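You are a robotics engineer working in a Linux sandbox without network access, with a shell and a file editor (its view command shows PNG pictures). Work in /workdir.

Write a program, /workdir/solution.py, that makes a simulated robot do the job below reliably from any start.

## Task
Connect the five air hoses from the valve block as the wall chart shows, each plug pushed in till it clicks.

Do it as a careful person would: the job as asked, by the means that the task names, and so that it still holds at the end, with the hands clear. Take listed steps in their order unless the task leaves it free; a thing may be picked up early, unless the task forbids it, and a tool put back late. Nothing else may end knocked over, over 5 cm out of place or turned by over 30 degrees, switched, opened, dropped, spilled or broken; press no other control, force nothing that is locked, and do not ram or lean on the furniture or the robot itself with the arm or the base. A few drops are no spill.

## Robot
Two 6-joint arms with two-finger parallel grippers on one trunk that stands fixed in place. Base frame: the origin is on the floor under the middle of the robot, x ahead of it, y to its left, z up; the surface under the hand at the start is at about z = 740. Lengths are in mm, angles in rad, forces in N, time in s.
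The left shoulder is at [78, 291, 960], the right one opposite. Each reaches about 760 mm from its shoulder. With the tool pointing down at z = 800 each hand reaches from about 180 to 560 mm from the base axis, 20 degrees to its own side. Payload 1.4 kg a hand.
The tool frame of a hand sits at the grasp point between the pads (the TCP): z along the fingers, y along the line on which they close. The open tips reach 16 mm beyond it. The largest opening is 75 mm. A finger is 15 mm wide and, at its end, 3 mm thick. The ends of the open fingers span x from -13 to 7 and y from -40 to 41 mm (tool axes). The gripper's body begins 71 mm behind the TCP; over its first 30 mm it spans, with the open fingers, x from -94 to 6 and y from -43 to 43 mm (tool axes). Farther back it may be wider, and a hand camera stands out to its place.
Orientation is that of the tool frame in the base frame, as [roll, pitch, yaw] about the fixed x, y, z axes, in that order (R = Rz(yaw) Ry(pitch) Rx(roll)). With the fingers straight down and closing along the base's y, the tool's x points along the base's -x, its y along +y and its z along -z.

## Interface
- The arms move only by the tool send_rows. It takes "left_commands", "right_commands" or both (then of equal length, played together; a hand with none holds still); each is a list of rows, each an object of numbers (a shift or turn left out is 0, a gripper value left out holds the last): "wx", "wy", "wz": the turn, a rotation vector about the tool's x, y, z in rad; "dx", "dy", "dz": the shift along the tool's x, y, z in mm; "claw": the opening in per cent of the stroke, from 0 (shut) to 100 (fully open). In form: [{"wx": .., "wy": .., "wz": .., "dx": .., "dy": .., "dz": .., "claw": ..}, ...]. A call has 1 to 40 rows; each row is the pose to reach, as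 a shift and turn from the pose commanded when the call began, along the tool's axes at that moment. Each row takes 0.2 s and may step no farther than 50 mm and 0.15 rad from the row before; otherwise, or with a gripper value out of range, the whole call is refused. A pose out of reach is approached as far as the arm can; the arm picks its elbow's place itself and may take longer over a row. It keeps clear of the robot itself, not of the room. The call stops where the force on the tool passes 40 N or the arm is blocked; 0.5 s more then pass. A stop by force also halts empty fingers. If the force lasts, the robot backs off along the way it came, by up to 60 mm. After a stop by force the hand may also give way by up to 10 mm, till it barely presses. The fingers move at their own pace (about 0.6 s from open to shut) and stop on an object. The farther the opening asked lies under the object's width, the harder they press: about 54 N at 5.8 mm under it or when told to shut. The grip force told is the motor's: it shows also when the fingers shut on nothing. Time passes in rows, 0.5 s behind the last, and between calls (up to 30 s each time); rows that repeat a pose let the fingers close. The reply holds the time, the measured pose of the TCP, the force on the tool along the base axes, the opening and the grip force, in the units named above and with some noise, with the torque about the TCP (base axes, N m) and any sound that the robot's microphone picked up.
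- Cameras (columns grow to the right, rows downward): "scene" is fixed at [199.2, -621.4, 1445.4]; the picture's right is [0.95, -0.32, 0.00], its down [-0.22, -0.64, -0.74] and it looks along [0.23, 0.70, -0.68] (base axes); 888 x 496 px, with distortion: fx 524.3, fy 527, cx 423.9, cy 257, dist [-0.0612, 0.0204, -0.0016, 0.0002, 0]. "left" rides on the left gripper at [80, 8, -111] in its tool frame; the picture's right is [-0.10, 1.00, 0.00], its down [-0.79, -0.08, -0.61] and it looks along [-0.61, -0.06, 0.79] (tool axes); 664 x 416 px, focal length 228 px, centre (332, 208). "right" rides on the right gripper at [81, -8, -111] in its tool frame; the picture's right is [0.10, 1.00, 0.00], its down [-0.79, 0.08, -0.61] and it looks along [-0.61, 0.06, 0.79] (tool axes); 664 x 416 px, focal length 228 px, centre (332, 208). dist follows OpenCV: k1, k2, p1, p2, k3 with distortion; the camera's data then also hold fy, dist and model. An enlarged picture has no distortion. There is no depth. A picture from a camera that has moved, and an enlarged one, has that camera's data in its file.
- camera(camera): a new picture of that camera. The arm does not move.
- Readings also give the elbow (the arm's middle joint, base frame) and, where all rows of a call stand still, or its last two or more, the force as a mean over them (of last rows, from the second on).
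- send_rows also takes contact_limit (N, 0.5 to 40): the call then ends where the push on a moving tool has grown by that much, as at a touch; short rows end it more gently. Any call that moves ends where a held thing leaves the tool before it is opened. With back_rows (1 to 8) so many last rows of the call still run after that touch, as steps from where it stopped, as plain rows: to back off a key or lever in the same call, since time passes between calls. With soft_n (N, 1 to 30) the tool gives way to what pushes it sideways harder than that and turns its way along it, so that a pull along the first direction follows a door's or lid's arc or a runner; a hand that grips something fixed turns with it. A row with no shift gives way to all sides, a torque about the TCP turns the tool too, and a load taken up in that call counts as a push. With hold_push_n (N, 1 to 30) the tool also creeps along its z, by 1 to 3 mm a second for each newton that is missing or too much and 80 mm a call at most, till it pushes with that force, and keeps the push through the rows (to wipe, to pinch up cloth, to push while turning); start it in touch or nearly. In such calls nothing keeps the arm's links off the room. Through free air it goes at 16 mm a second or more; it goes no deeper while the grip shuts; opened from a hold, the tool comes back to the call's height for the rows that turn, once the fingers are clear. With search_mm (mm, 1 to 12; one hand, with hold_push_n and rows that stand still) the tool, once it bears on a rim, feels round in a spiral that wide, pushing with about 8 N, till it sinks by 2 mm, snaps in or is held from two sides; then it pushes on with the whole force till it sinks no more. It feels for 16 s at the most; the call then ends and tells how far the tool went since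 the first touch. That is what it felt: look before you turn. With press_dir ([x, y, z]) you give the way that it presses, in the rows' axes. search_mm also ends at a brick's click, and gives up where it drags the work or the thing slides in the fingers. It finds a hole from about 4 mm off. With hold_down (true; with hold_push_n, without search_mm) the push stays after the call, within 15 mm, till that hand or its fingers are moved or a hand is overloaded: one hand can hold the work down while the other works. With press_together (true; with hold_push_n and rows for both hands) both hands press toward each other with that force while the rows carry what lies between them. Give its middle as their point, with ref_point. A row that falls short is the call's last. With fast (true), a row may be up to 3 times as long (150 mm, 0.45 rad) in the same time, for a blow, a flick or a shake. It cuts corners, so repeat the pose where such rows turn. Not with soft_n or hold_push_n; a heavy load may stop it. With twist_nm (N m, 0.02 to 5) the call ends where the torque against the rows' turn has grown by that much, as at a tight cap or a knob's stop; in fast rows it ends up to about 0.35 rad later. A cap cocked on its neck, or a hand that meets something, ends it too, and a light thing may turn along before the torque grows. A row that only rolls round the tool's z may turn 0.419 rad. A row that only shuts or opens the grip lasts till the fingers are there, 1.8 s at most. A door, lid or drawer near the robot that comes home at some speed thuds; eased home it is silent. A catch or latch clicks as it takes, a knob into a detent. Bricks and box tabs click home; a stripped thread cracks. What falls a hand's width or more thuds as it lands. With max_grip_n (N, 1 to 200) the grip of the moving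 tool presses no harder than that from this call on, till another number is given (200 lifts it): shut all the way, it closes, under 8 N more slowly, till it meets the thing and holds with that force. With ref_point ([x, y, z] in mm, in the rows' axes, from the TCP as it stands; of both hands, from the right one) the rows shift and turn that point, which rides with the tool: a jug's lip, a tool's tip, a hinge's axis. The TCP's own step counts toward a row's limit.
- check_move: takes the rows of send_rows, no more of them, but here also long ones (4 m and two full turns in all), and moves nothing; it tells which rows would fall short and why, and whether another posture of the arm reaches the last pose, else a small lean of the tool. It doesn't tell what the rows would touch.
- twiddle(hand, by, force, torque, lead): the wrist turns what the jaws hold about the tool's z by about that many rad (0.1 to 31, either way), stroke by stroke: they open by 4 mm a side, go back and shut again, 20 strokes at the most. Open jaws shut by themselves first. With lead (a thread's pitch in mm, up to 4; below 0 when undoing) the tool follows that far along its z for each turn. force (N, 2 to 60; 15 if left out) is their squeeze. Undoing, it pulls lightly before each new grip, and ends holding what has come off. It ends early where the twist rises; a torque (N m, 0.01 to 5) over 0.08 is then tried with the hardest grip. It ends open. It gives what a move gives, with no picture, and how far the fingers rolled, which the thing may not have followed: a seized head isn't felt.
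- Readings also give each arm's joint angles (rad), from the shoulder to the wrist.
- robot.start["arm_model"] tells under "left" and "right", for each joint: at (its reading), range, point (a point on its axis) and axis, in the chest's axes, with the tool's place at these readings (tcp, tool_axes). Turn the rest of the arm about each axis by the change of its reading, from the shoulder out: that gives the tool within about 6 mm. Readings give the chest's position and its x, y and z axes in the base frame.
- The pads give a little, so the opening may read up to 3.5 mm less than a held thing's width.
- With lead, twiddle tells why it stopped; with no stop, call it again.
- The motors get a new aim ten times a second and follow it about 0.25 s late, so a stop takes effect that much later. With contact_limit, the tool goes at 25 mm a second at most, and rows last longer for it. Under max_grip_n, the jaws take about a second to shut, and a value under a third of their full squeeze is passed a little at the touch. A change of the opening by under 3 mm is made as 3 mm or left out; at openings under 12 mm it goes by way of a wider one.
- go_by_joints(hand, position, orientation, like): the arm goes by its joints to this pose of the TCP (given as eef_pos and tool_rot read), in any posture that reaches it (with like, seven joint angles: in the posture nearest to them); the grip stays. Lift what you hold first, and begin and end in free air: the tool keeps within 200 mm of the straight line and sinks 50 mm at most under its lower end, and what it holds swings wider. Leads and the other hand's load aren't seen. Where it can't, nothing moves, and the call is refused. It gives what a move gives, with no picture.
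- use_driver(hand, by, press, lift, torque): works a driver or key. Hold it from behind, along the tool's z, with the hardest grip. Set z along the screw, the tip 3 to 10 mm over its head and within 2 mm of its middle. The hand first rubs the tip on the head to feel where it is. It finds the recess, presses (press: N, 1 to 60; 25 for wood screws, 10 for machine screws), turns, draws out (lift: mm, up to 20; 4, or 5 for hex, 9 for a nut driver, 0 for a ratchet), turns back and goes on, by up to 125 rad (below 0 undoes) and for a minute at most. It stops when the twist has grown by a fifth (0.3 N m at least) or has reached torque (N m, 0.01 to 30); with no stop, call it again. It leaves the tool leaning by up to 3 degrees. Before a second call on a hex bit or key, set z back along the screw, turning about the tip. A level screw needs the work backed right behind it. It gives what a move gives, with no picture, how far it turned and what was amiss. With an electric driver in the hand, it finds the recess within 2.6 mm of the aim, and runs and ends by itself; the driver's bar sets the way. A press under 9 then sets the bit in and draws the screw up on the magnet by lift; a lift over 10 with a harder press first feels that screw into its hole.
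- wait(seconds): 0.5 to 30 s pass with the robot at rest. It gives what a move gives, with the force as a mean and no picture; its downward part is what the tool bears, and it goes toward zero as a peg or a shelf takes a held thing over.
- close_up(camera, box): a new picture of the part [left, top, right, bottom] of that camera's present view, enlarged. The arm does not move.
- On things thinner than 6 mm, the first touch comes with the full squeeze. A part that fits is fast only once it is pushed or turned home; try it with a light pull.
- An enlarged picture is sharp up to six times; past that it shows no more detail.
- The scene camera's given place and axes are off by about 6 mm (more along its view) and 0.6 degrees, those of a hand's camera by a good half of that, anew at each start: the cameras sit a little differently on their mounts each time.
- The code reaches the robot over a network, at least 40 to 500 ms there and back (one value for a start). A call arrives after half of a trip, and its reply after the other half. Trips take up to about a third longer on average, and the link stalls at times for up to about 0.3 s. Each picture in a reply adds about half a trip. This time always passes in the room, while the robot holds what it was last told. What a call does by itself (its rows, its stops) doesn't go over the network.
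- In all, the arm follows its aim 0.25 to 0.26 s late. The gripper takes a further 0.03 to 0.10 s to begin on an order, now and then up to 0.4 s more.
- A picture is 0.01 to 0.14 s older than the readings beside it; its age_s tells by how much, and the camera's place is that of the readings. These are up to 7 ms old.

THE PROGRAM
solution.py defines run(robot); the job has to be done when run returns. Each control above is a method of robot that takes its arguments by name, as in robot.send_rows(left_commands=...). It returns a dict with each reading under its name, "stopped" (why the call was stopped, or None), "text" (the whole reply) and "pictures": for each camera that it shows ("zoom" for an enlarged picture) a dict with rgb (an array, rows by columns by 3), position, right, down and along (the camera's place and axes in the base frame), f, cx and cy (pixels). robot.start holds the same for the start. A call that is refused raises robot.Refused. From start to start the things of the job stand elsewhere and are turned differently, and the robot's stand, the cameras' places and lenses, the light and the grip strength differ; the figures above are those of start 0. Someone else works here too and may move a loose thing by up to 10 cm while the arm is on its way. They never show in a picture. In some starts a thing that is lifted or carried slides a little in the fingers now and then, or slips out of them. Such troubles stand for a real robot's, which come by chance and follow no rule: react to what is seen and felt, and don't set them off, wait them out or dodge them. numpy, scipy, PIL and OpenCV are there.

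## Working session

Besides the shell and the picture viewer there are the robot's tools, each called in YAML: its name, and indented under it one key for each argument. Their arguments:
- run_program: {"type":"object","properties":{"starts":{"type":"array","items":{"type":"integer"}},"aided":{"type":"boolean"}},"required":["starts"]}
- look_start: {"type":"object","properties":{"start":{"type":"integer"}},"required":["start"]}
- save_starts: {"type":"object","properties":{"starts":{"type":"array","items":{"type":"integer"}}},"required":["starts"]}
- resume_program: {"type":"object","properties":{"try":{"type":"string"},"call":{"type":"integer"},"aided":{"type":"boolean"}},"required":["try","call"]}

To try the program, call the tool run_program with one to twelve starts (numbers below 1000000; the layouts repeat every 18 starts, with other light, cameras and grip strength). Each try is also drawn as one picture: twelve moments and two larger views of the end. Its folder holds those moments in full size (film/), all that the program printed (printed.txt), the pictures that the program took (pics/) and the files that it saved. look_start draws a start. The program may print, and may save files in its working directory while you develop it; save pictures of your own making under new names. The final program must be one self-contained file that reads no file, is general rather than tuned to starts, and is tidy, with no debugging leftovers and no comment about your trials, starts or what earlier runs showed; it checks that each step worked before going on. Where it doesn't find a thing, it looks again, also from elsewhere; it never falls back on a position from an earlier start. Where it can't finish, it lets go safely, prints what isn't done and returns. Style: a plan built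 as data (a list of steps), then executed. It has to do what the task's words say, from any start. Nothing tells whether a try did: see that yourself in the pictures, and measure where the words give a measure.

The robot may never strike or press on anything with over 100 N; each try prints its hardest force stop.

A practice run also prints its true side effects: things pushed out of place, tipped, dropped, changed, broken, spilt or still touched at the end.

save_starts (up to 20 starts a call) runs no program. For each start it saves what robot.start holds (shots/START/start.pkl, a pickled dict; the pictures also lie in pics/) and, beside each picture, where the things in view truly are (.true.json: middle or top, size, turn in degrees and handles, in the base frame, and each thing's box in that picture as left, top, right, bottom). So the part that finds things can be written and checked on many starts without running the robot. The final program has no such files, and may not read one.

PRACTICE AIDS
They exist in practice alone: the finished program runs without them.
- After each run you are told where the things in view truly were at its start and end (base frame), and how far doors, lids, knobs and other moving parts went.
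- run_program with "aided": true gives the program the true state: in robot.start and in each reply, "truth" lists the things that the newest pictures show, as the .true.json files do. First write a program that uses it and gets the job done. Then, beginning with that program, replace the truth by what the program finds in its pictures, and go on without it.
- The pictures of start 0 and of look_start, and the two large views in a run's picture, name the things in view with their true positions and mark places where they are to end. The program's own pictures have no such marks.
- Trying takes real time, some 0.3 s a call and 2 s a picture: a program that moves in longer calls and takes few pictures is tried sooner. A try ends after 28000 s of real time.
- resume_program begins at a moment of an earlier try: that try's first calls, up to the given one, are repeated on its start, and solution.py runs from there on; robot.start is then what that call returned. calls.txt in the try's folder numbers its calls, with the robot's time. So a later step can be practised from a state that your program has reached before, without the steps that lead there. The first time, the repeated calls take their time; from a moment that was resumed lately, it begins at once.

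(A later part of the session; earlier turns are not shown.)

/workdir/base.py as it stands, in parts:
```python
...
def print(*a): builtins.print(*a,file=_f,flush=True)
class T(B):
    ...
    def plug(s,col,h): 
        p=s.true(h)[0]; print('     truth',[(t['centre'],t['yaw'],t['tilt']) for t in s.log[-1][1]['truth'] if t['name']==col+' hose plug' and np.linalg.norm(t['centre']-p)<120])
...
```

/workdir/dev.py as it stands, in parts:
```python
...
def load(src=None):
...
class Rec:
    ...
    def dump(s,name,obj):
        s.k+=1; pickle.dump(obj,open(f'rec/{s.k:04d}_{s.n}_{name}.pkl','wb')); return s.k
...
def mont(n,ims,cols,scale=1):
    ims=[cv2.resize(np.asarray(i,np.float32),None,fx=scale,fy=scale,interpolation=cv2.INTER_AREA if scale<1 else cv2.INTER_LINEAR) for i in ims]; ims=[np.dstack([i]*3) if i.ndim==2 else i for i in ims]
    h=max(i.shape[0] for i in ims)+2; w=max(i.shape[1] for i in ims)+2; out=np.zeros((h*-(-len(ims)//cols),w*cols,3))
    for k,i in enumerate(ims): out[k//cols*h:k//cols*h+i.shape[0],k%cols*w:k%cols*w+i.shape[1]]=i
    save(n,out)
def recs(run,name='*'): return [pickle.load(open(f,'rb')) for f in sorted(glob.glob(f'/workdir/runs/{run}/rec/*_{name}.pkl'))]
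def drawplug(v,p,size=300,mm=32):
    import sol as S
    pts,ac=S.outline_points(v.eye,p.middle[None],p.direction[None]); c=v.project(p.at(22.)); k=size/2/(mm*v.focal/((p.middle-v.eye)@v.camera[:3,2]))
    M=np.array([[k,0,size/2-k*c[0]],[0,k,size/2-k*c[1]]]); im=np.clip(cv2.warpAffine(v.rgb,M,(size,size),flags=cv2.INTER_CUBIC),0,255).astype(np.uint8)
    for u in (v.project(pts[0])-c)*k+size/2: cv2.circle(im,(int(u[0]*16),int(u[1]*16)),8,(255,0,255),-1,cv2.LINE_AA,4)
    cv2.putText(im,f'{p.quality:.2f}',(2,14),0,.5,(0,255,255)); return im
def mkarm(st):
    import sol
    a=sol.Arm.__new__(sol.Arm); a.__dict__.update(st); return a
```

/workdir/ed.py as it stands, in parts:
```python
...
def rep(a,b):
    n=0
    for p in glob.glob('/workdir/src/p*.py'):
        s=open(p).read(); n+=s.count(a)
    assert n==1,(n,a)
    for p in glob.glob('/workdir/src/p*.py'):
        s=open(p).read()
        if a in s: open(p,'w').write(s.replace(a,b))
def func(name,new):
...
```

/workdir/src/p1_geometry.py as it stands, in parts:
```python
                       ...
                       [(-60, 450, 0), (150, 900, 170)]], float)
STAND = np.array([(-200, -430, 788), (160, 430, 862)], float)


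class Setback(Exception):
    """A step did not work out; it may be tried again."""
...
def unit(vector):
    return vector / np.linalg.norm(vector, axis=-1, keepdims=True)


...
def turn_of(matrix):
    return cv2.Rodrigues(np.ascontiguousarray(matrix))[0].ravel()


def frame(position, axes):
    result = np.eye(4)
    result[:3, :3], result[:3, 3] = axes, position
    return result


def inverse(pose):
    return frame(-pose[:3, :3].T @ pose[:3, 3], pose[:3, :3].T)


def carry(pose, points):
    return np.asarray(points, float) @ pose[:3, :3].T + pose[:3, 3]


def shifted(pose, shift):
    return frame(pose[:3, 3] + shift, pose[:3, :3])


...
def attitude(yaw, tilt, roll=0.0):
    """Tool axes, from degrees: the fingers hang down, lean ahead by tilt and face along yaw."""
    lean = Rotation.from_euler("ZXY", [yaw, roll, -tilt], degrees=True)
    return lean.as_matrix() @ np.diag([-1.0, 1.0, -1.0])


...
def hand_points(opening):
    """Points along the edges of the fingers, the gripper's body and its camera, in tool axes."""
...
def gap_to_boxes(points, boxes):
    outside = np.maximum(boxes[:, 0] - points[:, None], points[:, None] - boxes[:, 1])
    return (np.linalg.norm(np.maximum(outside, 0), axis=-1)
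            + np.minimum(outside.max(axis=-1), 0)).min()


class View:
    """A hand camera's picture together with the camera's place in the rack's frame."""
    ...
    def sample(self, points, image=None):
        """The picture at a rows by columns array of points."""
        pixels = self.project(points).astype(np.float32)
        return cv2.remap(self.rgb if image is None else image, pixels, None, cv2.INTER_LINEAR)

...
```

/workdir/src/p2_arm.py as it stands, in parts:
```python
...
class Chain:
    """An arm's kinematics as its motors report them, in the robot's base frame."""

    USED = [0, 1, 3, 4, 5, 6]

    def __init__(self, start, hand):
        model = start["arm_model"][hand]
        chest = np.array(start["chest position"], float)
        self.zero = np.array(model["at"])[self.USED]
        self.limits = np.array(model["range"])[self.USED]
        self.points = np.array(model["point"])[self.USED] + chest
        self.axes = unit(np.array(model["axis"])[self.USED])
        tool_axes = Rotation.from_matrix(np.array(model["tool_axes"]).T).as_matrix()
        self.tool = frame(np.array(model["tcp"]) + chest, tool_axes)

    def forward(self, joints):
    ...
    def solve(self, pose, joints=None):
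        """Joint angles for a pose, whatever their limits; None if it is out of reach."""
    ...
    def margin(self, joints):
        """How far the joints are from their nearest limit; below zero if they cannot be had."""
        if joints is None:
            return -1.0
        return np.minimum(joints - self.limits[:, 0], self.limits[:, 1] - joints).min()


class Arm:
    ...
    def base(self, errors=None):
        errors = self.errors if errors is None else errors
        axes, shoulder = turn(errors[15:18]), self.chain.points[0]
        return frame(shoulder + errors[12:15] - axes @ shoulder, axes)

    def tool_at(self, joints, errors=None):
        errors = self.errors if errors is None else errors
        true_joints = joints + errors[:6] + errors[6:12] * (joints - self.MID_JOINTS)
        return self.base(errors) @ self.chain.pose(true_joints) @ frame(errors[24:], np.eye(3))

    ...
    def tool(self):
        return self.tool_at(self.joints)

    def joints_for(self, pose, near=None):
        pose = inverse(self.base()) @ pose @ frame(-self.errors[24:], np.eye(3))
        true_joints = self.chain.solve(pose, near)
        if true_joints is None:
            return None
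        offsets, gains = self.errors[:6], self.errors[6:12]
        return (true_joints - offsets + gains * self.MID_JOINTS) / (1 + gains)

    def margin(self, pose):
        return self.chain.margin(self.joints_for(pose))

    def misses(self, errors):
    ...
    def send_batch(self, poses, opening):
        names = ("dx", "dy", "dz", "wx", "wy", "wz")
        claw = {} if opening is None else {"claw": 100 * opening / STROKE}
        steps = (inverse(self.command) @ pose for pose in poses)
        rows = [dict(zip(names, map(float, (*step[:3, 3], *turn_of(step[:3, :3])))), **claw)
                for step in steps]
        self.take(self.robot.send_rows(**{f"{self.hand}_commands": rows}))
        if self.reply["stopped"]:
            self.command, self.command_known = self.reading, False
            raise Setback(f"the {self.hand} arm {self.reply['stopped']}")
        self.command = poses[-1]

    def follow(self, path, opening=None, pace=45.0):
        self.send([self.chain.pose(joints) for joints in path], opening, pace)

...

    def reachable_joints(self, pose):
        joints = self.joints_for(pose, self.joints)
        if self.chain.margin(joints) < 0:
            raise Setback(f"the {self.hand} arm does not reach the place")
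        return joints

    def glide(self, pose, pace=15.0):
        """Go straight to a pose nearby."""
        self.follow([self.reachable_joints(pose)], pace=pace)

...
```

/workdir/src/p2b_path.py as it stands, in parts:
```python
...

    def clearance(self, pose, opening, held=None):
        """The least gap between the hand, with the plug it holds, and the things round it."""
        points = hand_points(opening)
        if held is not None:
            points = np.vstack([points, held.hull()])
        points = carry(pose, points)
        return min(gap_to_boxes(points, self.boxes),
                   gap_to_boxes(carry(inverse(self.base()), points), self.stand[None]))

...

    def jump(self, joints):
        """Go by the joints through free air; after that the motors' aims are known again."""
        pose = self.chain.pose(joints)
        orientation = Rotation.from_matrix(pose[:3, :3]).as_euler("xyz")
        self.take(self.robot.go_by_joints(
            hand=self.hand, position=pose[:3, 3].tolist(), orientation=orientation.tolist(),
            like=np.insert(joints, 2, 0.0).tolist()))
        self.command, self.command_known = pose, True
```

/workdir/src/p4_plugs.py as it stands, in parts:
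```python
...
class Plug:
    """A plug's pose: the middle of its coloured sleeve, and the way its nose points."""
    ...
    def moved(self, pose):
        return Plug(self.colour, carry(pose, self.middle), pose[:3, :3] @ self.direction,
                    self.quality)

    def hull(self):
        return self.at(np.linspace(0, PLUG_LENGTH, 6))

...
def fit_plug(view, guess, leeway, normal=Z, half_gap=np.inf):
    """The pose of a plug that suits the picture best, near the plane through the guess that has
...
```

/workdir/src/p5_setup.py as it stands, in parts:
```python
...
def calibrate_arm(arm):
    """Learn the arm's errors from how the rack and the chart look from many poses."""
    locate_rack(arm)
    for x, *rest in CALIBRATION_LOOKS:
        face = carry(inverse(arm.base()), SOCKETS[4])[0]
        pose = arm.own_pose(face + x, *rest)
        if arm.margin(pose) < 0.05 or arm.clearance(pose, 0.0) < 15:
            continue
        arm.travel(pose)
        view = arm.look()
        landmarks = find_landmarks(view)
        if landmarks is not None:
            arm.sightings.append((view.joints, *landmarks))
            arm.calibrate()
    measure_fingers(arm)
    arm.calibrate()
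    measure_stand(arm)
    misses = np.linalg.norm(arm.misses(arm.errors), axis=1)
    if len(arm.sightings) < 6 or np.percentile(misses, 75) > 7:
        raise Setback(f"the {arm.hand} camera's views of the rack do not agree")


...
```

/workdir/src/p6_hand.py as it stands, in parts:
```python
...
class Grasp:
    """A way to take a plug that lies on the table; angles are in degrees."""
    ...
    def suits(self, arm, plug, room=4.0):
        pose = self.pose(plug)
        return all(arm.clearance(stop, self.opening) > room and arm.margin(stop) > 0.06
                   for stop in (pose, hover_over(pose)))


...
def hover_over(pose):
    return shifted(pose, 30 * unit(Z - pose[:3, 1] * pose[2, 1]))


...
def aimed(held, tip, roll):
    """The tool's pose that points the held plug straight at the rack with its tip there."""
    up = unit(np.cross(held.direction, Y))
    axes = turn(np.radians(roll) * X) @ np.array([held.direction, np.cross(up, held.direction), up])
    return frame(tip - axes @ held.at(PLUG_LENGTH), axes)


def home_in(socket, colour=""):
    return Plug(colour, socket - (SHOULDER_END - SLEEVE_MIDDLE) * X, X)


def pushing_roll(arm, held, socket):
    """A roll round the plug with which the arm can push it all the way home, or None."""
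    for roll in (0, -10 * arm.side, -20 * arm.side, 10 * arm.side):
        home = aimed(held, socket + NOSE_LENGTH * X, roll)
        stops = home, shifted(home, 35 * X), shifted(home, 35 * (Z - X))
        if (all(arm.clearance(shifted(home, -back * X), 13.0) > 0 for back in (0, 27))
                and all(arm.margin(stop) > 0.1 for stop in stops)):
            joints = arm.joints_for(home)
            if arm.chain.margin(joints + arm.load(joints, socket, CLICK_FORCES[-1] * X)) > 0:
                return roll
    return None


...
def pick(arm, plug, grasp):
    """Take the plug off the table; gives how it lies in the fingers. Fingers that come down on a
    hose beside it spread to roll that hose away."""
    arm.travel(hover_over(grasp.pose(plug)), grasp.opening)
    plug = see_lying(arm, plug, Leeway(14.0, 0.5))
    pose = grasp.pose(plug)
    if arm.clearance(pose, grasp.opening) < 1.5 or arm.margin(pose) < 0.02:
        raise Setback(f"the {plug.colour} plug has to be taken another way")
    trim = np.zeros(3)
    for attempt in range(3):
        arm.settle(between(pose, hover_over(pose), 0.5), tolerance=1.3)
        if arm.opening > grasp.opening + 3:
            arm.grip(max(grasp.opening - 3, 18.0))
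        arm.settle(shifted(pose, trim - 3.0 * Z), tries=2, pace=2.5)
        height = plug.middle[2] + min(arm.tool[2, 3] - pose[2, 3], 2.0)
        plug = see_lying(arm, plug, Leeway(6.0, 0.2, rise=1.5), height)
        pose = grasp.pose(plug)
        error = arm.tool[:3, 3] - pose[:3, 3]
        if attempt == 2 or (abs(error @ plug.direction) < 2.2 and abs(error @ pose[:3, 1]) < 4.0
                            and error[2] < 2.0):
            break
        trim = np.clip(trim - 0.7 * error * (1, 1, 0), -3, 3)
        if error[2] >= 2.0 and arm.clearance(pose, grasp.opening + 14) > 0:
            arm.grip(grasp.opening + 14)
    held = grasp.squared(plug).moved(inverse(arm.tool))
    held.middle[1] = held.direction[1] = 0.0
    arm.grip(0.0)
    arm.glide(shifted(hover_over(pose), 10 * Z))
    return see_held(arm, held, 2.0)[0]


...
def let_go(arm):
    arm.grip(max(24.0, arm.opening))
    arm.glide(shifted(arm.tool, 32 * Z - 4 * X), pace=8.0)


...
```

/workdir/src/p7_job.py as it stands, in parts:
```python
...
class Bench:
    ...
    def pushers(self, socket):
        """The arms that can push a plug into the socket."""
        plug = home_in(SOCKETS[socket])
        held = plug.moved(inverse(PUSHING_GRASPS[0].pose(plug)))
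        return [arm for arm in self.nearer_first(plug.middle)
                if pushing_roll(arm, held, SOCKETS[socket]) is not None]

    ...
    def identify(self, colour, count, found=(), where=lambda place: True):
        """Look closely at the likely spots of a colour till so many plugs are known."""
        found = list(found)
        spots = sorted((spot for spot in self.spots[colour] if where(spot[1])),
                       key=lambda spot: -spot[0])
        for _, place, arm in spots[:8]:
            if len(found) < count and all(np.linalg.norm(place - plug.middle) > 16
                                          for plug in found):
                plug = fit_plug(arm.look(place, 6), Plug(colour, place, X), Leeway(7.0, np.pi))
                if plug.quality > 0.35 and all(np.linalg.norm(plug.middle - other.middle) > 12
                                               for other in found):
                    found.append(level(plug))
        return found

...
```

run_program:
  starts: [0]
  aided: true

```text
start 0: the program ran to its end; ended at 83 s after 222 calls; force stops 0; side effects: none; picture: runs/024_start0/film.png
truly, at the start (base frame, mm): yellow air hose middle [296.0, 182.0, 743.0]; yellow hose plug middle [312.0, 407.0, 747.0], turned 175.0 degrees; yellow hose plug middle [276.0, -43.0, 747.0], turned -5.0 degrees; blue air hose middle [396.0, 11.0, 743.0]; blue hose plug middle [392.0, 236.0, 747.0], turned -179.0 degrees; blue hose plug middle [396.0, -215.0, 747.0], turned 0.0 degrees; green air hose middle [184.0, 46.0, 743.0]; green hose plug middle [179.0, 272.0, 747.0], turned -179.0 degrees; green hose plug middle [184.0, -179.0, 747.0], turned 1.0 degrees; red air hose middle [263.0, 63.0, 743.0]; red hose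 plug middle [270.0, 288.0, 747.0], turned 178.0 degrees; red hose plug middle [251.0, -162.0, 747.0], turned -3.0 degrees; white air hose middle [351.0, -45.0, 743.0]; white hose plug middle [358.0, 180.0, 747.0], turned 178.0 degrees; white hose plug middle [340.0, -271.0, 747.0], turned -2.0 degrees
truly, at the end (base frame, mm): yellow air hose middle [296.0, 182.0, 743.0]; yellow hose plug middle [312.0, 407.0, 747.0], turned 175.0 degrees; yellow hose plug middle [276.0, -43.0, 747.0], turned -5.0 degrees; blue air hose middle [396.0, 11.0, 743.0]; blue hose plug middle [392.0, 236.0, 747.0], turned -179.0 degrees; blue hose plug middle [396.0, -215.0, 747.0], turned 0.0 degrees; green air hose middle [184.0, 46.0, 743.0]; green hose plug middle [179.0, 272.0, 747.0], turned -179.0 degrees; green hose plug middle [184.0, -179.0, 747.0], turned 1.0 degrees; red air hose middle [263.0, 63.0, 743.0]; red hose plug middle [270.0, 288.0, 747.0], turned 178.0 degrees; red hose plug middle [251.0, -162.0, 747.0], turned -3.0 degrees; white air hose middle [351.0, -45.0, 743.0]; white hose plug middle [358.0, 180.0, 747.0], turned 178.0 degrees; white hose plug middle [340.0, -271.0, 747.0], turned -2.0 degrees
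```

```bash
cd /workdir && cat > t6.py <<'EOF'
from dev import *
S=load(); st=pickle.load(open('shots/0/start.pkl','rb')); ch={h:S.Chain(st,h) for h in('left','right')}
D=[]
for hand,att,y,z,ps,cl,text,op in pickle.load(open('probe2.pkl','rb')):
    m=re.search(r'\(row (\d+): (.*?); short by ([\d.]+)',text)
    if not m: D.append((hand,att,y,z,None,cl[-1],'none',0,ps[-1])); continue
    k=int(m[1])-2
    D.append((hand,att,y,z,k,cl[max(k,0)],m[2][:20],float(m[3]),ps[max(k,0)]))
if __name__=='__main__':
  D.sort(key=lambda d:d[5])
  for d in D[::3]:
    P=S.hand_points(20.); W=S.carry(d[8],P); g=[S.gap_to_boxes(w[None],S.STAND[None]) for w in W]; i=np.argmin(g)
    print(d[0][0],np.round(d[1]),round(d[2]),d[3],d[4],'cl %.1f'%d[5],d[6][-8:],d[7],'x',d[8][0,3],P[i].round(),W[i][[0,2]].round())
EOF
python t6.py | sed 's/  */ /g'
```

```text
l [-66. 15. -35.] 136 757 None cl -13.4 none 0 x 188.0 [108. -32. -98.] [147. 830.]
l [-72. -15. 35.] 371 757 None cl -12.7 none 0 x 262.0 [108. -32. -98.] [146. 839.]
r [31. 30. 35.] -261 830 None cl -12.4 none 0 x 254.0 [108. -15. -98.] [148. 847.]
l [22. 0. 27.] 163 757 None cl -12.2 none 0 x 234.0 [108. 9. -98.] [148. 848.]
l [-90. 30. 35.] 89 757 32 cl -10.8 d meet t 3.0 x 266.0 [ -94. -43. -110.] [149. 849.]
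r [16. 0. 35.] 93 790 27 cl -10.1 d meet t 4.0 x 170.0 [ 58. -32. -98.] [138. 852.]
r [-30. 15. -7.] -391 757 27 cl -8.2 d meet t 3.0 x 276.0 [108. -32. -98.] [152. 827.]
r [ 66. -15. -20.] -72 790 31 cl -7.7 d meet t 5.0 x 206.0 [ 6. 43. -71.] [152. 841.]
r [ 90. -15. -20.] -85 790 29 cl -6.4 d meet t 4.0 x 222.0 [ -94. 43. -110.] [154. 852.]
r [-152. -15. -35.] -347 830 26 cl -5.7 d meet t 4.0 x 244.0 [-97. -10. -52.] [153. 856.]
r [-90. -30. -13.] -142 757 29 cl -5.6 d meet t 4.0 x 190.0 [-67. -43. -71.] [154. 794.]
r [-90. -30. 13.] -282 830 30 cl -5.4 d meet t 5.0 x 204.0 [-49. -43. -71.] [154. 857.]
r [90. 30. 0.] 86 790 30 cl -5.0 d meet t 3.0 x 198.0 [ 6. 43. -71.] [155. 848.]
l [-90. 15. 0.] 138 790 25 cl -5.0 d meet t 3.0 x 196.0 [ 6. -43. -71.] [153. 857.]
l [-90. 15. -13.] 248 757 30 cl -4.8 d meet t 5.0 x 182.0 [ 6. -43. -71.] [155. 832.]
l [-136. 30. 35.] -17 790 28 cl -4.6 d meet t 4.0 x 256.0 [-94. -43. -71.] [155. 854.]
l [-90. -30. 20.] 265 790 30 cl -4.5 d meet t 4.0 x 218.0 [ 6. -43. -71.] [156. 836.]
l [ 90. -15. 13.] 223 790 29 cl -3.9 d meet t 4.0 x 188.0 [-94. 43. -71.] [156. 843.]
l [-109. -30. -35.] 394 757 24 cl -3.5 d meet t 4.0 x 220.0 [-94. -43. -71.] [156. 794.]
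r [-90. -15. 7.] -244 757 28 cl -3.2 d meet t 5.0 x 212.0 [ 6. -43. -110.] [156. 859.]
l [ 90. -30. -7.] 212 757 29 cl -2.7 d meet t 3.0 x 212.0 [ 6. 43. -110.] [157. 849.]
r [90. 30. 35.] -85 757 29 cl -2.5 d meet t 5.0 x 166.0 [108. 32. -98.] [157. 801.]
r [ 49. -30. -7.] -161 757 29 cl -2.4 d meet t 5.0 x 176.0 [ 6. 43. -71.] [158. 816.]
l [-50. 0. -20.] 78 790 28 cl -2.2 d meet t 5.0 x 174.0 [ 6. -15. 5.] [158. 790.]
l [ 90. 15. -13.] 323 790 27 cl -2.2 d meet t 5.0 x 218.0 [-49. 43. -71.] [158. 859.]
r [106. 30. 35.] 93 757 28 cl -2.0 d meet t 4.0 x 164.0 [-32. 19. -12.] [157. 790.]
r [ 90. -30. -35.] -278 757 27 cl -1.9 d meet t 5.0 x 264.0 [108. 32. -98.] [158. 852.]
l [-118. 0. -27.] 258 830 27 cl -1.7 d meet t 4.0 x 186.0 [-40. -22. -21.] [158. 859.]
r [-90. -30. -35.] -323 757 27 cl -1.7 d meet t 4.0 x 180.0 [-76. -43. -71.] [158. 801.]
r [90. 30. 13.] -112 830 28 cl -1.6 d meet t 5.0 x 178.0 [ 6. 26. -31.] [158. 859.]
r [90. 30. 0.] -99 830 26 cl -1.6 d meet t 5.0 x 186.0 [ 6. 28. -39.] [158. 860.]
l [ 90. -15. 7.] 367 757 28 cl -1.6 d meet t 4.0 x 194.0 [-39. 43. -71.] [158. 820.]
l [ 16. -15. -20.] 91 790 28 cl -1.5 d meet t 5.0 x 168.0 [ 6. 18. -6.] [159. 791.]
l [ 90. -15. 27.] 366 790 27 cl -1.4 d meet t 4.0 x 176.0 [-18. 16. 3.] [159. 790.]
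r [90. 0. 0.] -292 830 26 cl -1.3 d meet t 4.0 x 184.0 [-48. 25. -30.] [159. 860.]
r [ 90. -15. 20.] -50 790 28 cl -1.3 d meet t 4.0 x 184.0 [-94. 43. -71.] [159. 846.]
r [ 90. -30. 7.] -317 757 27 cl -1.3 d meet t 5.0 x 198.0 [-67. 43. -71.] [159. 790.]
r [ 37. -30. 27.] -34 757 31 cl -1.1 d meet t 3.0 x 158.0 [ 6. 24. -27.] [159. 792.]
l [-90. 0. 0.] 280 790 25 cl -1.0 d meet t 3.0 x 196.0 [-94. -43. -71.] [153. 861.]
r [ 90. -30. 0.] -356 757 28 cl -1.0 d meet t 5.0 x 202.0 [ 6. 43. -71.] [159. 821.]
r [90. 0. 0.] -207 790 25 cl -1.0 d meet t 3.0 x 196.0 [-94. 43. -71.] [153. 861.]
l [-90. 0. -7.] 288 830 27 cl -1.0 d meet t 4.0 x 180.0 [-46. -25. -28.] [159. 860.]
r [99. 30. 27.] -198 757 27 cl -0.7 d meet t 5.0 x 168.0 [ 6. 26. -31.] [159. 790.]
r [90. 15. 20.] -149 790 27 cl -0.6 d meet t 4.0 x 176.0 [ 6. 15. 5.] [159. 789.]
r [90. 15. 27.] 25 757 27 cl -0.5 d meet t 4.0 x 170.0 [ 6. 24. -27.] [159. 790.]
l [ 6. 15. 0.] 132 830 26 cl -0.4 d meet t 5.0 x 176.0 [ 6. 26. -31.] [160. 858.]
l [ -5. -30. 0.] 79 830 28 cl -0.3 d meet t 5.0 x 174.0 [ 6. -13. 16.] [160. 819.]
r [90. 15. 7.] -280 790 27 cl -0.2 d meet t 5.0 x 188.0 [ 6. 43. -71.] [153. 862.]
l [-90. 0. -20.] 366 757 28 cl -0.1 d meet t 4.0 x 176.0 [-94. -43. -71.] [160. 838.]
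r [90. 0. 7.] -312 757 28 cl -0.0 d meet t 5.0 x 194.0 [-94. 43. -71.] [160. 833.]
l [-90. 0. -13.] 256 757 27 cl 0.1 d meet t 4.0 x 186.0 [ 6. -43. -71.] [160. 836.]
r [90. 30. -7.] 79 757 27 cl 0.1 d meet t 4.0 x 216.0 [-94. 43. -71.] [160. 859.]
l [ 90. -15. 35.] 284 757 26 cl 0.2 d meet t 4.0 x 172.0 [-97. 32. -52.] [160. 796.]
l [ 90. -30. 0.] 379 830 25 cl 0.4 d meet t 4.0 x 186.0 [ 6. 26. -31.] [160. 860.]
l [-90. 0. -13.] 293 790 27 cl 0.9 d meet t 4.0 x 182.0 [-70. -32. -45.] [161. 841.]
r [ 90. -30. 0.] -84 790 27 cl 1.0 d meet t 3.0 x 204.0 [-94. 43. -71.] [161. 804.]
r [90. 15. 0.] -312 757 27 cl 1.0 d meet t 3.0 x 204.0 [ 6. 43. -71.] [161. 824.]
l [22. 0. 27.] 133 830 27 cl 1.3 d meet t 3.0 x 174.0 [ 6. 13. 16.] [161. 822.]
r [-90. -15. 0.] -331 830 24 cl 2.0 d meet t 4.0 x 194.0 [-70. -32. -45.] [162. 855.]
l [25. 30. -7.] -63 757 -1 cl 2.7 d meet t 183.0 x 330.0 [ 108. 32. -145.] [163. 824.]
l [-50. 0. -13.] -44 790 -1 cl 28.6 d meet t 150.0 x 234.0 [108. -15. -98.] [170. 889.]
l [-90. 0. 35.] 0 790 -1 cl 31.7 d meet t 175.0 x 290.0 [ -94. -43. -110.] [192. 855.]
l [-65. 30. 13.] -2 790 -1 cl 36.8 d meet t 137.0 x 310.0 [ 108. -32. -145.] [197. 853.]
r [ 90. -15. -35.] 93 830 -1 cl 40.3 d meet t 124.0 x 282.0 [ 6. 43. -110.] [185. 894.]
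l [-165. -15. 7.] -86 790 -1 cl 41.5 d meet t 248.0 x 330.0 [ -94. -43. -110.] [201. 866.]
l [-150. 15. -27.] 136 830 -1 cl 44.5 d meet t 25.0 x 240.0 [-97. 10. -52.] [192. 893.]
r [ 90. 15. -20.] 79 757 -1 cl 47.0 d meet t 98.0 x 292.0 [ -94. 43. -110.] [207. 865.]
l [-90. 0. 7.] -93 757 -1 cl 49.9 d meet t 243.0 x 266.0 [ -94. -43. -110.] [210. 861.]
l [-90. -30. -20.] 130 830 -1 cl 50.5 d meet t 57.0 x 246.0 [-94. -43. -71.] [211. 858.]
l [-90. 30. -27.] -12 790 -1 cl 51.3 d meet t 48.0 x 230.0 [ 6. -13. 16.] [211. 781.]
l [-90. 30. 7.] -4 790 -1 cl 53.5 d meet t 74.0 x 266.0 [-49. -43. -71.] [213. 870.]
l [-90. -30. 0.] 63 757 -1 cl 55.0 d meet t 140.0 x 258.0 [ 6. -43. -71.] [215. 821.]
l [-90. -30. 7.] 113 757 -1 cl 55.3 d meet t 109.0 x 270.0 [ 6. -43. -110.] [215. 849.]
l [-90. 15. -20.] 0 830 -1 cl 56.0 d meet t 93.0 x 234.0 [ 6. -13. 16.] [216. 818.]
```

```bash
cd /workdir && cat > t7.py <<'EOF'
from dev import *
S=load()
S.View.__setstate__=lambda v,d:v.__dict__.update(d)
for d in sorted(glob.glob('runs/02[12]_start*')):
    out=[]
    for f in sorted(glob.glob(d+'/rec/*fit_plug.pkl')):
        (a,k,r)=pickle.load(open(f,'rb')); v=a[0]; lw=a[2]
        kind={14.:'H',6.:'L',5.:'h',7.:'i',10.:'s'}[lw.reach]
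        if kind=='h' and r.middle[0]>-45 and r.direction[0]>.9: kind='P'
        if kind in'LP' and v.joints[2]<1.05: out.append('%s%s:%.2f'%(kind,f.split('_')[-3],v.joints[2]))
    print(d[5:],' '.join(out))
EOF
python t7.py
```

```text
021_start1 L230:0.78 L237:0.82 P338:1.00 P340:1.03 P342:1.02 L360:0.69
021_start2 L151:0.80
021_start5 L354:0.59
021_start6 L108:1.02 L117:1.02 L126:1.01
022_start0 L103:0.71 L422:0.96
022_start10 L149:0.80 P387:0.98 P389:0.97
022_start14 L226:0.56
022_start16 L168:0.88 L173:0.92 L231:0.61
022_start3 P124:1.03 L274:0.69
022_start4 P130:0.94 P132:0.99 P134:0.95 L221:0.68 L265:1.00 L272:1.03 P279:0.94 P281:0.95
022_start8 L141:0.91 L148:0.92 L157:0.91 L269:0.93
022_start9 L174:0.89
```

```bash
cd /workdir && cat > t8.py <<'EOF'
from dev import *
S=load()
rows=[]
ss=S.View.__setstate__
for f in sorted(glob.glob('runs/02[12]_start*/rec/*fit_plug.pkl')):
    S.View.__setstate__=lambda v,d:v.__dict__.update(d)
    (a,k,r)=pickle.load(open(f,'rb')); v=a[0]; lw=a[2]
    if lw.reach!=7. or r.quality<0.25: continue
    ss(v,dict(v.__dict__)); plug=r; view=v
    sideways = S.unit(np.cross(plug.direction, view.eye - plug.middle))
    outward = S.unit(np.cross(sideways, plug.direction) + np.outer((-1, 0, 1), sideways))[:, None]
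    sleeve = view.sample(plug.at(np.arange(7., 23)) + 6.65 * outward).max(-1)
    collar = view.sample(plug.at(np.arange(1.0, 5)) + 4.95 * outward).max(-1)
    rows.append((f,r.colour,r.quality,np.percentile(sleeve,25)/np.median(v.rgb.max(-1)),np.median(collar)/np.median(v.rgb.max(-1)),drawplug(v,r,150,30)))
pickle.dump(rows,open('v/ident.pkl','wb'))
for c in S.COLOURS: print(c,np.sort([r[2] for r in rows if r[1]==c])[:22], sum(r[1]==c for r in rows))
sel=sorted(rows,key=lambda r:r[2])[:50]
for r in sel: cv2.putText(r[5],'%s %.2f %.2f'%(r[1][0],r[3],r[4]),(2,145),0,.45,(255,255,0))
mont('v/a.png',[r[5] for r in sel],10)
EOF
python t8.py
```

```text
red [0.49 0.49 0.49 0.5  0.51 0.51 0.51 0.51 0.52 0.52 0.52 0.53 0.53 0.53 0.53 0.54 0.54 0.54 0.54 0.54 0.54 0.55] 55
yellow [0.47 0.49 0.5  0.5  0.5  0.51 0.51 0.51 0.51 0.52 0.52 0.52 0.52 0.52 0.52 0.52 0.53 0.53 0.53 0.55 0.55 0.55] 58
green [0.45 0.46 0.46 0.46 0.48 0.48 0.49 0.49 0.49 0.49 0.49 0.5  0.5  0.5  0.5  0.5  0.51 0.51 0.52 0.52 0.52 0.52] 55
blue [0.39 0.49 0.51 0.51 0.52 0.52 0.52 0.52 0.53 0.53 0.53 0.53 0.54 0.54 0.54 0.55 0.55 0.55 0.55 0.55 0.55 0.55] 90
white [0.25 0.26 0.28 0.28 0.28 0.28 0.28 0.29 0.29 0.29 0.29 0.29 0.29 0.3  0.31 0.31 0.32 0.33 0.33 0.34 0.34 0.34] 86
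```

View /workdir/v/a.png

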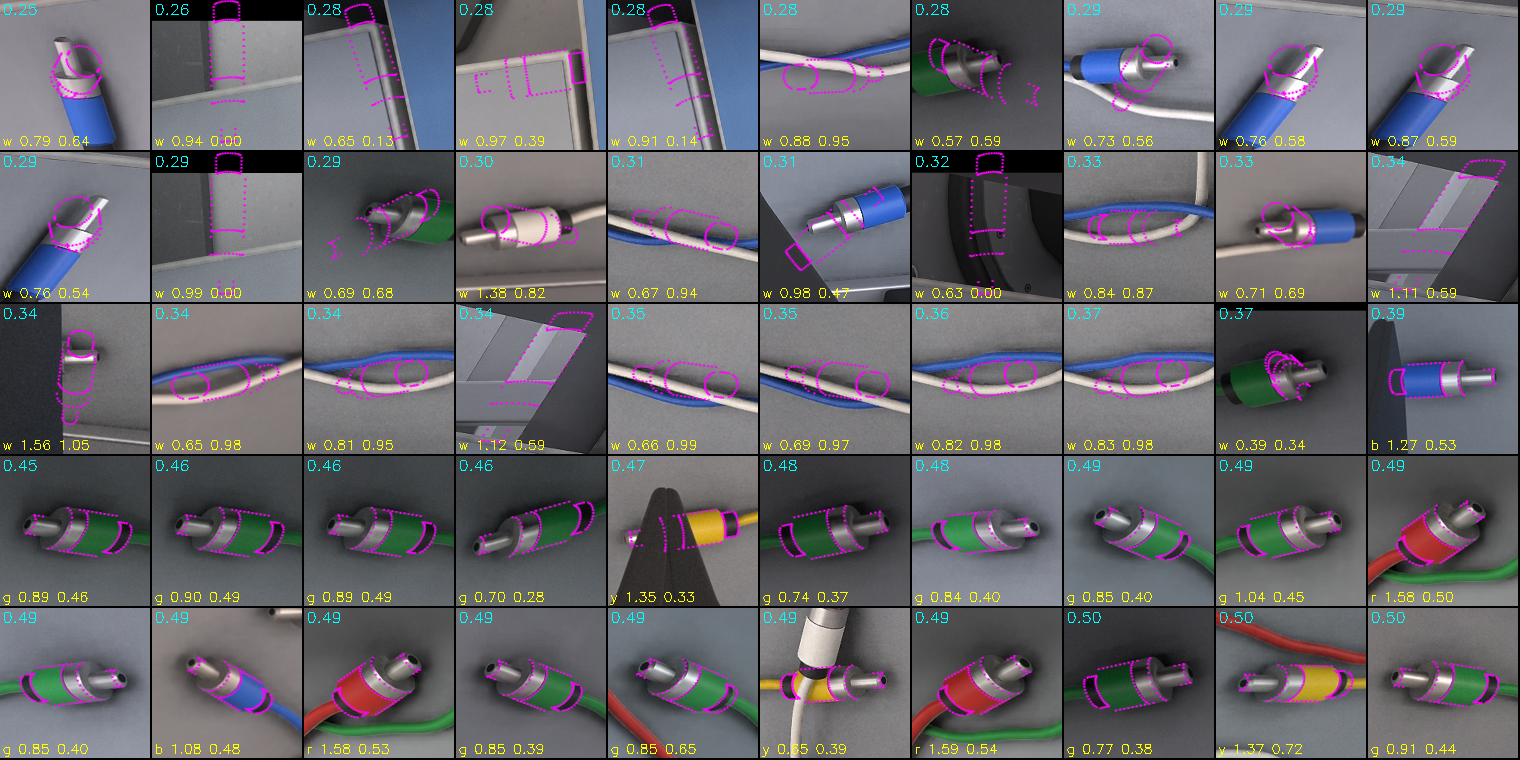

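```bash
cd /workdir && cp -r src old/src_022 && cat ed.py && cat > e1.py <<'EOF'
from ed import *
rep('''    USED = [0, 1, 3, 4, 5, 6]
''','''    USED = [0, 1, 3, 4, 5, 6]
    # A nearly straight elbow makes the arm unsteady, so it keeps a wider margin than other joints.
    LEAST_ELBOW = 0.55
    WARINESS = np.array([(1, 1, 5, 1, 1, 1), (-1, -1, -1, -1, -1, -1)]).T
''')
rep('''        self.limits = np.array(model["range"])[self.USED]
''','''        self.limits = np.array(model["range"])[self.USED]
        self.limits[2, 0] = self.LEAST_ELBOW
''')
rep('''        return np.minimum(joints - self.limits[:, 0], self.limits[:, 1] - joints).min()
''','''        return ((joints[:, None] - self.limits) / self.WARINESS).min()
''')
rep('''    def margin(self, pose):
        return self.chain.margin(self.joints_for(pose))
''','''    def nearest_joints(self, pose, near=None):
        """The joint angles, safely within their limits, that bring the hand nearest to a pose."""
        def miss(joints):
            step = inverse(pose) @ self.tool_at(joints)
            return np.r_[step[:3, 3], 100 * turn_of(step[:3, :3])]

        joints = self.joints_for(pose, near)
        if self.chain.margin(joints) >= 0.04:
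            return joints
        bounds = (self.chain.limits + 0.04 * self.chain.WARINESS).T
        first = next(guess for guess in (near, joints, self.MID_JOINTS) if guess is not None)
        return least_squares(miss, np.clip(first, *bounds), bounds=bounds, xtol=1e-4).x
''')
rep('''        if self.reply["stopped"]:
            self.command, self.command_known = self.reading, False
            raise Setback(f"the {self.hand} arm {self.reply['stopped']}")
''','''        if self.reply["stopped"] or "out of reach" in self.reply["text"]:
            self.command, self.command_known = self.reading, False
            raise Setback(f"the {self.hand} arm {self.reply['stopped'] or 'fell short'}")
''')
s=open('src/p2b_path.py').read()
a=s.index('    def clearance('); b=s.index('    def jump(')
s=s[:a]+'''    def clearance(self, joints, opening, held=None):
        """The least gap between the hand, with the plug it holds, and the things round it. The
        robot itself keeps 5 mm off its stand, going by its motors' readings."""
        points = hand_points(opening)
        if held is not None:
            points = np.vstack([points, held.hull()])
        places = carry(self.tool_at(joints), points)
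        return min(gap_to_boxes(places, self.boxes),
                   gap_to_boxes(carry(inverse(self.base()), places), self.stand[None]),
                   gap_to_boxes(carry(self.chain.pose(joints), points), STAND[None]) - 5)

    def admits(self, pose, opening, room, margin):
        """Whether a pose leaves the hand this much room and the joints this much margin."""
        joints = self.joints_for(pose)
        return self.chain.margin(joints) > margin and self.clearance(joints, opening) > room

    def leg(self, first, last):
        """Joint angles along a way that is as straight as the joints' limits allow."""
        start, end = self.tool_at(first)[:3, 3], self.tool_at(last)[:3, 3]
        count = max(np.linalg.norm(end - start) / 34, np.abs(last - first).max() / 0.11, 1)
        path = []
        for share in np.linspace(0, 1, int(np.ceil(count)) + 1)[1:-1]:
            joints = first + share * (last - first)
            pose = frame(start + share * (end - start), self.tool_at(joints)[:3, :3])
            path.append(self.nearest_joints(pose, joints))
        return [*path, last]

    def room_along(self, path, opening, held):
        return min(AMPLE_ROOM, *(self.clearance(joints, opening, held) for joints in path))

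    def way_up(self, joints, height, opening, held):
        """A way to a height: straight up, or aslant where that leaves more room."""
        pose = self.tool_at(joints)
        rise = height - pose[2, 3]
        if rise < 5:
            return [joints]
        tops = [self.nearest_joints(shifted(pose, rise * (Z + slant * X)), joints)
                for slant in (0.0, -0.3, 0.4)]
        return max(([joints, *self.leg(joints, top)] for top in tops),
                   key=lambda path: self.room_along(path[1:], opening, held))

    def route(self, goal, opening, held):
        """The lowest way up, across and down that leaves ample room, or else the clearest."""
        routes = {}
        for height in (75, 105, 140, 180, 220, 260):
            up, down = (self.way_up(end, height, opening, held) for end in (self.joints, goal))
            across = self.leg(up[-1], down[-1])
            room = self.room_along([up[-1], *across], opening, held)
            routes.setdefault(room, up[1:] + across + down[-2::-1])
            if room == AMPLE_ROOM:
                break
        return routes[max(routes)]

    def travel(self, goal, opening=None, held=None):
        widest = self.opening if opening is None else max(opening, self.opening)
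        path = self.route(self.reachable_joints(goal, None), widest, held)
        self.follow(path, opening, 45.0 if held is None else 25.0)

    def lift(self, rise, held=None):
        path = self.way_up(self.joints, self.tool[2, 3] + rise, self.opening, held)
        self.follow(path[1:], pace=10.0)

    def own_pose(self, x, y, z, yaw=0.0, tilt=0.0, roll=0.0):
        """A pose given for the left arm in the base frame, mirrored for the right arm and
        brought within the joints' limits."""
        axes = attitude(self.side * yaw, tilt, self.side * roll)
        pose = frame(carry(self.base(), (x, self.side * y, z)), axes)
        return self.tool_at(self.nearest_joints(pose))

    def park(self):
        """Wait at the side, out of the other arm's way, with the table in view."""
        goal = self.own_pose(290, 440, 970, 0, -8, -15)
        if np.linalg.norm(self.tool[:3, 3] - goal[:3, 3]) > 25:
            self.travel(goal)
        if not self.command_known:
            self.jump(self.joints_for(goal))

'''+s[b:]
open('src/p2b_path.py','w').write(s)
rep('''    def reachable_joints(self, pose):
        joints = self.joints_for(pose, self.joints)
''','''    def reachable_joints(self, pose):
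        joints = self.joints_for(pose)
''')
rep('self.reachable_joints(goal, None)','self.reachable_joints(goal)')
rep('''STAND = np.array([(-200, -430, 788), (160, 430, 862)], float)
''','''STAND = np.array([(-200, -430, 788), (160, 430, 862)], float)
AMPLE_ROOM = 12.0
''')
rep('if arm.margin(pose) < 0.05 or arm.clearance(pose, 0.0) < 15:','if not arm.admits(pose, 0.0, 15.0, 0.03):')
rep('''        return all(arm.clearance(stop, self.opening) > room and arm.margin(stop) > 0.06
                   for stop in (pose, hover_over(pose)))
''','''        return all(arm.admits(stop, self.opening, room, 0.06) for stop in (pose, hover_over(pose)))
''')
func('pushing_roll','''def pushing_roll(arm, held, socket, margin=0.03):
    """A roll round the plug with which the arm can push it all the way home, or None."""
    for roll in (0, -10 * arm.side, -20 * arm.side, 10 * arm.side):
        home = aimed(held, socket + NOSE_LENGTH * X, roll)
        if all(arm.admits(shifted(home, -back * X), 13.0, 0.0, margin) for back in (0, 27)):
            joints = arm.joints_for(home)
            if arm.chain.margin(joints + arm.load(joints, socket, CLICK_FORCES[-1] * X)) > 0:
                return roll
    return None
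''')
rep('if arm.clearance(pose, grasp.opening) < 1.5 or arm.margin(pose) < 0.02:','if not arm.admits(pose, grasp.opening, 1.0, 0.02):')
rep('arm.clearance(pose, grasp.opening + 14) > 0:','arm.admits(pose, grasp.opening + 14, 0.0, 0.0):')
rep('    arm.glide(shifted(hover_over(pose), 10 * Z))\n','    arm.lift(40.0, held)\n')
rep('    arm.glide(shifted(arm.tool, 32 * Z - 4 * X), pace=8.0)\n','    arm.lift(32.0)\n')
rep('''                if plug.quality > 0.35 and all(np.linalg.norm(plug.middle - other.middle) > 12
                                               for other in found):
''','''                if plug.quality > (0.43 if colour == "white" else 0.35) and all(
                        np.linalg.norm(plug.middle - other.middle) > 12 for other in found):
''')
EOF
python e1.py && grep -n "\.margin(\|clearance(\|glide" src/*.py
cat > t9.py <<'EOF'
from dev import *
S=load()
for run in('022_start8','021_start1','022_start4','022_start0','022_start10'):
  for st in recs(run,'arm'):
    a=mkarm(st); a.chain.limits[2,0]=.55; o=[]
    for s in S.SOCKETS:
        p=S.home_in(s); held=p.moved(S.inverse(S.PUSHING_GRASPS[0].pose(p)))
        js=[a.joints_for(S.aimed(held,s+S.NOSE_LENGTH*S.X,r*a.side)) for r in(0,-20)]
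        o.append('/'.join('-' if j is None else '%.2f'%j[2] for j in js)+'(%s)'%S.pushing_roll(a,held,s))
    print(run,a.hand[0],a.errors[12:14].round(),*o)
EOF
python t9.py
```

```text
import glob
def rep(a,b):
    n=0
    for p in glob.glob('/workdir/src/p*.py'):
        s=open(p).read(); n+=s.count(a)
    assert n==1,(n,a)
    for p in glob.glob('/workdir/src/p*.py'):
        s=open(p).read()
        if a in s: open(p,'w').write(s.replace(a,b))
def func(name,new):
    "replace a def/class by name (method names as Class.name)"
    import ast
    import dev
    src=dev.source(); body=ast.parse(src).body
    for part in name.split('.'):
        node=[n for n in body if getattr(n,'name',None)==part][0]; body=node.body
    first=min([node.lineno]+[d.lineno for d in node.decorator_list])
    old=''.join(src.splitlines(True)[first-1:node.end_lineno])
    if new.strip(): rep(old,new.strip('\n')+'\n')
    else: rep(('\n' if '.' in name else '\n\n')+old,'')
src/p2_arm.py:136:        if self.chain.margin(joints) >= 0.04:
src/p2_arm.py:217:        if self.chain.margin(joints) < 0:
src/p2_arm.py:221:    def glide(self, pose, pace=15.0):
src/p2b_path.py:18:    def clearance(self, joints, opening, held=None):
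src/p2b_path.py:32:        return self.chain.margin(joints) > margin and self.clearance(joints, opening) > room
src/p2b_path.py:46:        return min(AMPLE_ROOM, *(self.clearance(joints, opening, held) for joints in path))
src/p6_hand.py:67:            if arm.chain.margin(joints + arm.load(joints, socket, CLICK_FORCES[-1] * X)) > 0:
src/p6_hand.py:132:    arm.glide(shifted(pose, 2.0 * Z), pace=4.0)
022_start8 l [-530.  -51.] 1.87/1.79(0) 1.84/1.91(0) 1.67/1.84(0) 1.57/1.78(0) 1.44/1.70(0) 1.29/1.60(0) 1.10/1.48(0) -/1.12(-10) -/-(None) -/-(None)
022_start8 r [-526.  -49.] -/-(None) -/-(None) -/1.00(20) 0.53/1.22(10) 0.93/1.39(0) 1.16/1.52(0) 1.34/1.64(0) 1.62/1.81(0) 1.80/1.91(0) 1.89/1.91(0)
021_start1 l [-485.   52.] 2.09/2.13(0) 1.88/2.05(0) 1.55/1.84(0) 1.39/1.73(0) 1.19/1.59(0) 0.93/1.44(0) 0.43/1.25(-10) -/0.52(None) -/-(None) -/-(None)
021_start1 r [-489.   53.] -/-(None) 0.50/1.25(10) 1.34/1.69(0) 1.51/1.80(0) 1.65/1.90(0) 1.77/1.97(0) 1.87/2.03(0) 2.02/2.10(0) 2.08/2.08(0) 2.06/1.98(0)
022_start4 l [-486.   99.] 2.01/2.10(0) 1.71/1.94(0) 1.31/1.66(0) 1.10/1.52(0) 0.80/1.36(0) -/1.15(-10) -/0.89(-20) -/-(None) -/-(None) -/-(None)
022_start4 r [-480.  104.] -/0.68(None) 1.12/1.55(0) 1.61/1.88(0) 1.74/1.97(0) 1.85/2.04(0) 1.94/2.09(0) 2.01/2.13(0) 2.11/2.14(0) 2.12/2.06(0) 2.04/1.89(0)
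022_start0 l [-455.  -50.] 2.23/2.15(0) 2.20/2.27(0) 2.02/2.19(0) 1.92/2.13(0) 1.80/2.05(0) 1.67/1.95(0) 1.51/1.84(0) 1.03/1.52(0) -/1.06(-20) -/-(None)
022_start0 r [-449.  -52.] -/-(None) -/0.65(None) 0.86/1.43(0) 1.16/1.60(0) 1.38/1.75(0) 1.56/1.88(0) 1.72/1.99(0) 1.98/2.18(0) 2.16/2.28(0) 2.26/2.29(0)
022_start10 l [-556.    3.] 1.76/1.74(0) 1.63/1.76(0) 1.36/1.61(0) 1.21/1.52(0) 1.02/1.40(0) 0.74/1.26(0) -/1.08(-10) -/-(None) -/-(None) -/-(None)
022_start10 r [-566.   -5.] -/-(None) -/-(None) -/0.99(20) 0.59/1.18(10) 0.93/1.33(0) 1.14/1.45(0) 1.30/1.55(0) 1.53/1.68(0) 1.66/1.72(0) 1.70/1.68(0)
```

```bash
cd /workdir && python - <<'EOF'
from ed import *
rep('def pushing_roll(arm, held, socket, margin=0.03):','def pushing_roll(arm, held, socket, margin=0.055):')
rep('if pushing_roll(arm, held, SOCKETS[socket]) is not None]','if pushing_roll(arm, held, SOCKETS[socket], 0.085) is not None]')
EOF
cat > t10.py <<'EOF'
from dev import *
import itertools
S=load()
G=[S.Grasp(t,r,s,b) for r in(0,7,-7,13,-13,20,-20,27,-27) for s in(0,15,-15,30,-30) for t in(15,0,30,-15,-30) for b in(False,True)]
G.sort(key=lambda g:g.roll**2+g.skew**2/3)
for run in sys.argv[1:]:
  arms=[mkarm(st) for st in recs(run,'arm')]
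  for a in arms: a.chain.limits[2,0]=.55
  print(run,[a.stand[1,0] for a in arms])
  for y in(-400,-300,-220,-120,-30,30,120,220,300,400):
    o=[]
    for x in(172,180,190,205):
        t=time.time(); r='-'
        for g,a in itertools.product(G,arms if y>0 else arms[::-1]):
            if a.side*y<-150: continue
            m=S.carry(a.base(),(x+a.stand[1,0]-163,y,747)); m[2]=6.65
            p=S.Plug('red',m,np.array([0,np.sign(y),0.]))
            if g.suits(a,p): r='%s%d,%d,%d,%s'%(a.hand[0],g.tilt,g.roll,g.skew,'fb'[g.backward]); break
        o.append('%-22s'%(r+' %.1fs'%(time.time()-t)))
    print('%5d'%y,*o)
EOF
python t10.py 022_start0 022_start16
```

```text
022_start0 [np.float64(168.0), np.float64(161.0)]
 -400 - 1.3s                 r-30,20,-15,b 0.5s     r-30,13,-15,b 0.2s     r0,7,0,b 0.0s         
 -300 - 1.2s                 r-30,20,-15,b 0.8s     r-15,13,-15,b 0.4s     r15,7,0,b 0.0s        
 -220 - 1.1s                 r-30,20,-15,b 0.5s     r-15,13,-15,b 0.2s     r15,7,0,b 0.0s        
 -120 - 2.3s                 r-30,20,-15,b 1.3s     r-15,13,-15,b 0.8s     r15,7,0,b 0.1s        
  -30 - 2.2s                 l0,-20,0,f 1.0s        r-15,13,-15,b 0.4s     r15,7,0,b 0.0s        
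   30 - 1.5s                 l0,-20,0,b 0.7s        l-30,-7,15,b 0.2s      r15,7,0,f 0.0s        
  120 - 2.1s                 l-30,-13,30,b 1.5s     l-30,-7,15,b 0.6s      r15,7,0,f 0.1s        
  220 - 1.7s                 l-30,-20,15,b 1.1s     l-30,-7,15,b 0.3s      l15,-7,0,b 0.1s       
  300 - 1.6s                 l-30,20,-15,f 1.0s     l-15,13,-15,f 0.2s     l0,-7,0,b 0.1s        
  400 - 0.8s                 l-30,20,-15,f 0.5s     l-30,7,-15,f 0.1s      l15,7,0,f 0.0s        
022_start16 [np.float64(154.0), np.float64(138.0)]
 -400 - 1.0s                 - 1.1s                 r-30,13,-30,b 0.5s     r-30,-13,0,f 0.2s     
 -300 - 0.9s                 - 1.0s                 r-30,-20,15,f 0.5s     r15,13,0,b 0.2s       
 -220 - 0.8s                 - 0.8s                 r-30,-13,30,f 0.5s     r30,13,15,b 0.2s      
 -120 - 1.9s                 - 1.8s                 l30,-20,-15,f 1.3s     l15,-13,0,f 0.6s      
  -30 - 1.3s                 l-30,27,-30,b 1.2s     l0,-20,0,f 0.6s        l-15,-7,15,f 0.2s     
   30 - 1.2s                 l-30,-27,15,b 1.1s     l-30,7,-30,f 0.5s      l-15,-7,15,b 0.2s     
  120 - 1.8s                 l-30,20,-30,f 1.3s     l-30,13,-15,f 0.5s     l-30,0,-15,f 0.2s     
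  220 - 0.8s                 l-30,20,-30,f 0.5s     l-30,13,-15,f 0.2s     l-15,7,-15,f 0.1s     
  300 - 0.8s                 l-30,-20,15,b 0.6s     l-30,13,-15,f 0.3s     l-30,0,15,b 0.1s      
  400 - 0.8s                 l-30,-20,30,b 0.6s     l-30,13,-15,f 0.2s     l-30,7,0,f 0.0s       
```

```bash
cd /workdir && cat > t11.py <<'EOF'
from dev import *
S=load()
for d in sorted(glob.glob('runs/02[12]_start*')):
    run=d[5:]; o=[]
    for st in recs(run,'arm'):
        a=mkarm(st)
        e=[S.carry(a.base(),(a.stand[1,0]-3,y,788))[0] for y in(0,a.side*200)]
        j=a.chain.solve(S.frame((160,a.side*200,788),S.attitude(a.side*90,15,a.side*20)))
        o.append('%s edge %.0f %.0f  meas %.0f reading %.0f |'%(a.hand[0],*e,a.stand[1,0]-3,a.tool_at(j)[0,3]))
    print(run,*o)
EOF
python t11.py; grep -h -o "plug middle \[[0-9.]*, [-0-9.]*, 782" runs/022_start16/*.txt | head -2; ls runs/022_start16/pics | head -3
```

```text
021_start1 l edge -341 -340  meas 142 reading -327 | r edge -340 -340  meas 147 reading -332 |
021_start2 l edge -289 -289  meas 144 reading -281 | r edge -286 -288  meas 152 reading -279 |
021_start5 l edge -337 -337  meas 164 reading -331 | r edge -342 -342  meas 147 reading -329 |
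021_start6 l edge -341 -341  meas 133 reading -326 | r edge -339 -339  meas 150 reading -330 |
022_start0 l edge -287 -288  meas 165 reading -282 | r edge -287 -288  meas 158 reading -281 |
022_start10 l edge -389 -388  meas 166 reading -381 | r edge -389 -388  meas 177 reading -382 |
022_start14 l edge -334 -335  meas 165 reading -334 | r edge -341 -340  meas 150 reading -329 |
022_start16 l edge -286 -288  meas 151 reading -283 | r edge -292 -292  meas 135 reading -278 |
022_start3 l edge -391 -392  meas 143 reading -379 | r edge -384 -385  meas 151 reading -379 |
022_start4 l edge -336 -338  meas 144 reading -331 | r edge -344 -343  meas 136 reading -328 |
022_start8 l edge -390 -390  meas 138 reading -378 | r edge -391 -390  meas 133 reading -377 |
022_start9 l edge -388 -387  meas 163 reading -383 | r edge -390 -389  meas 155 reading -381 |
000_left.json
000_left.png
000_right.json
```

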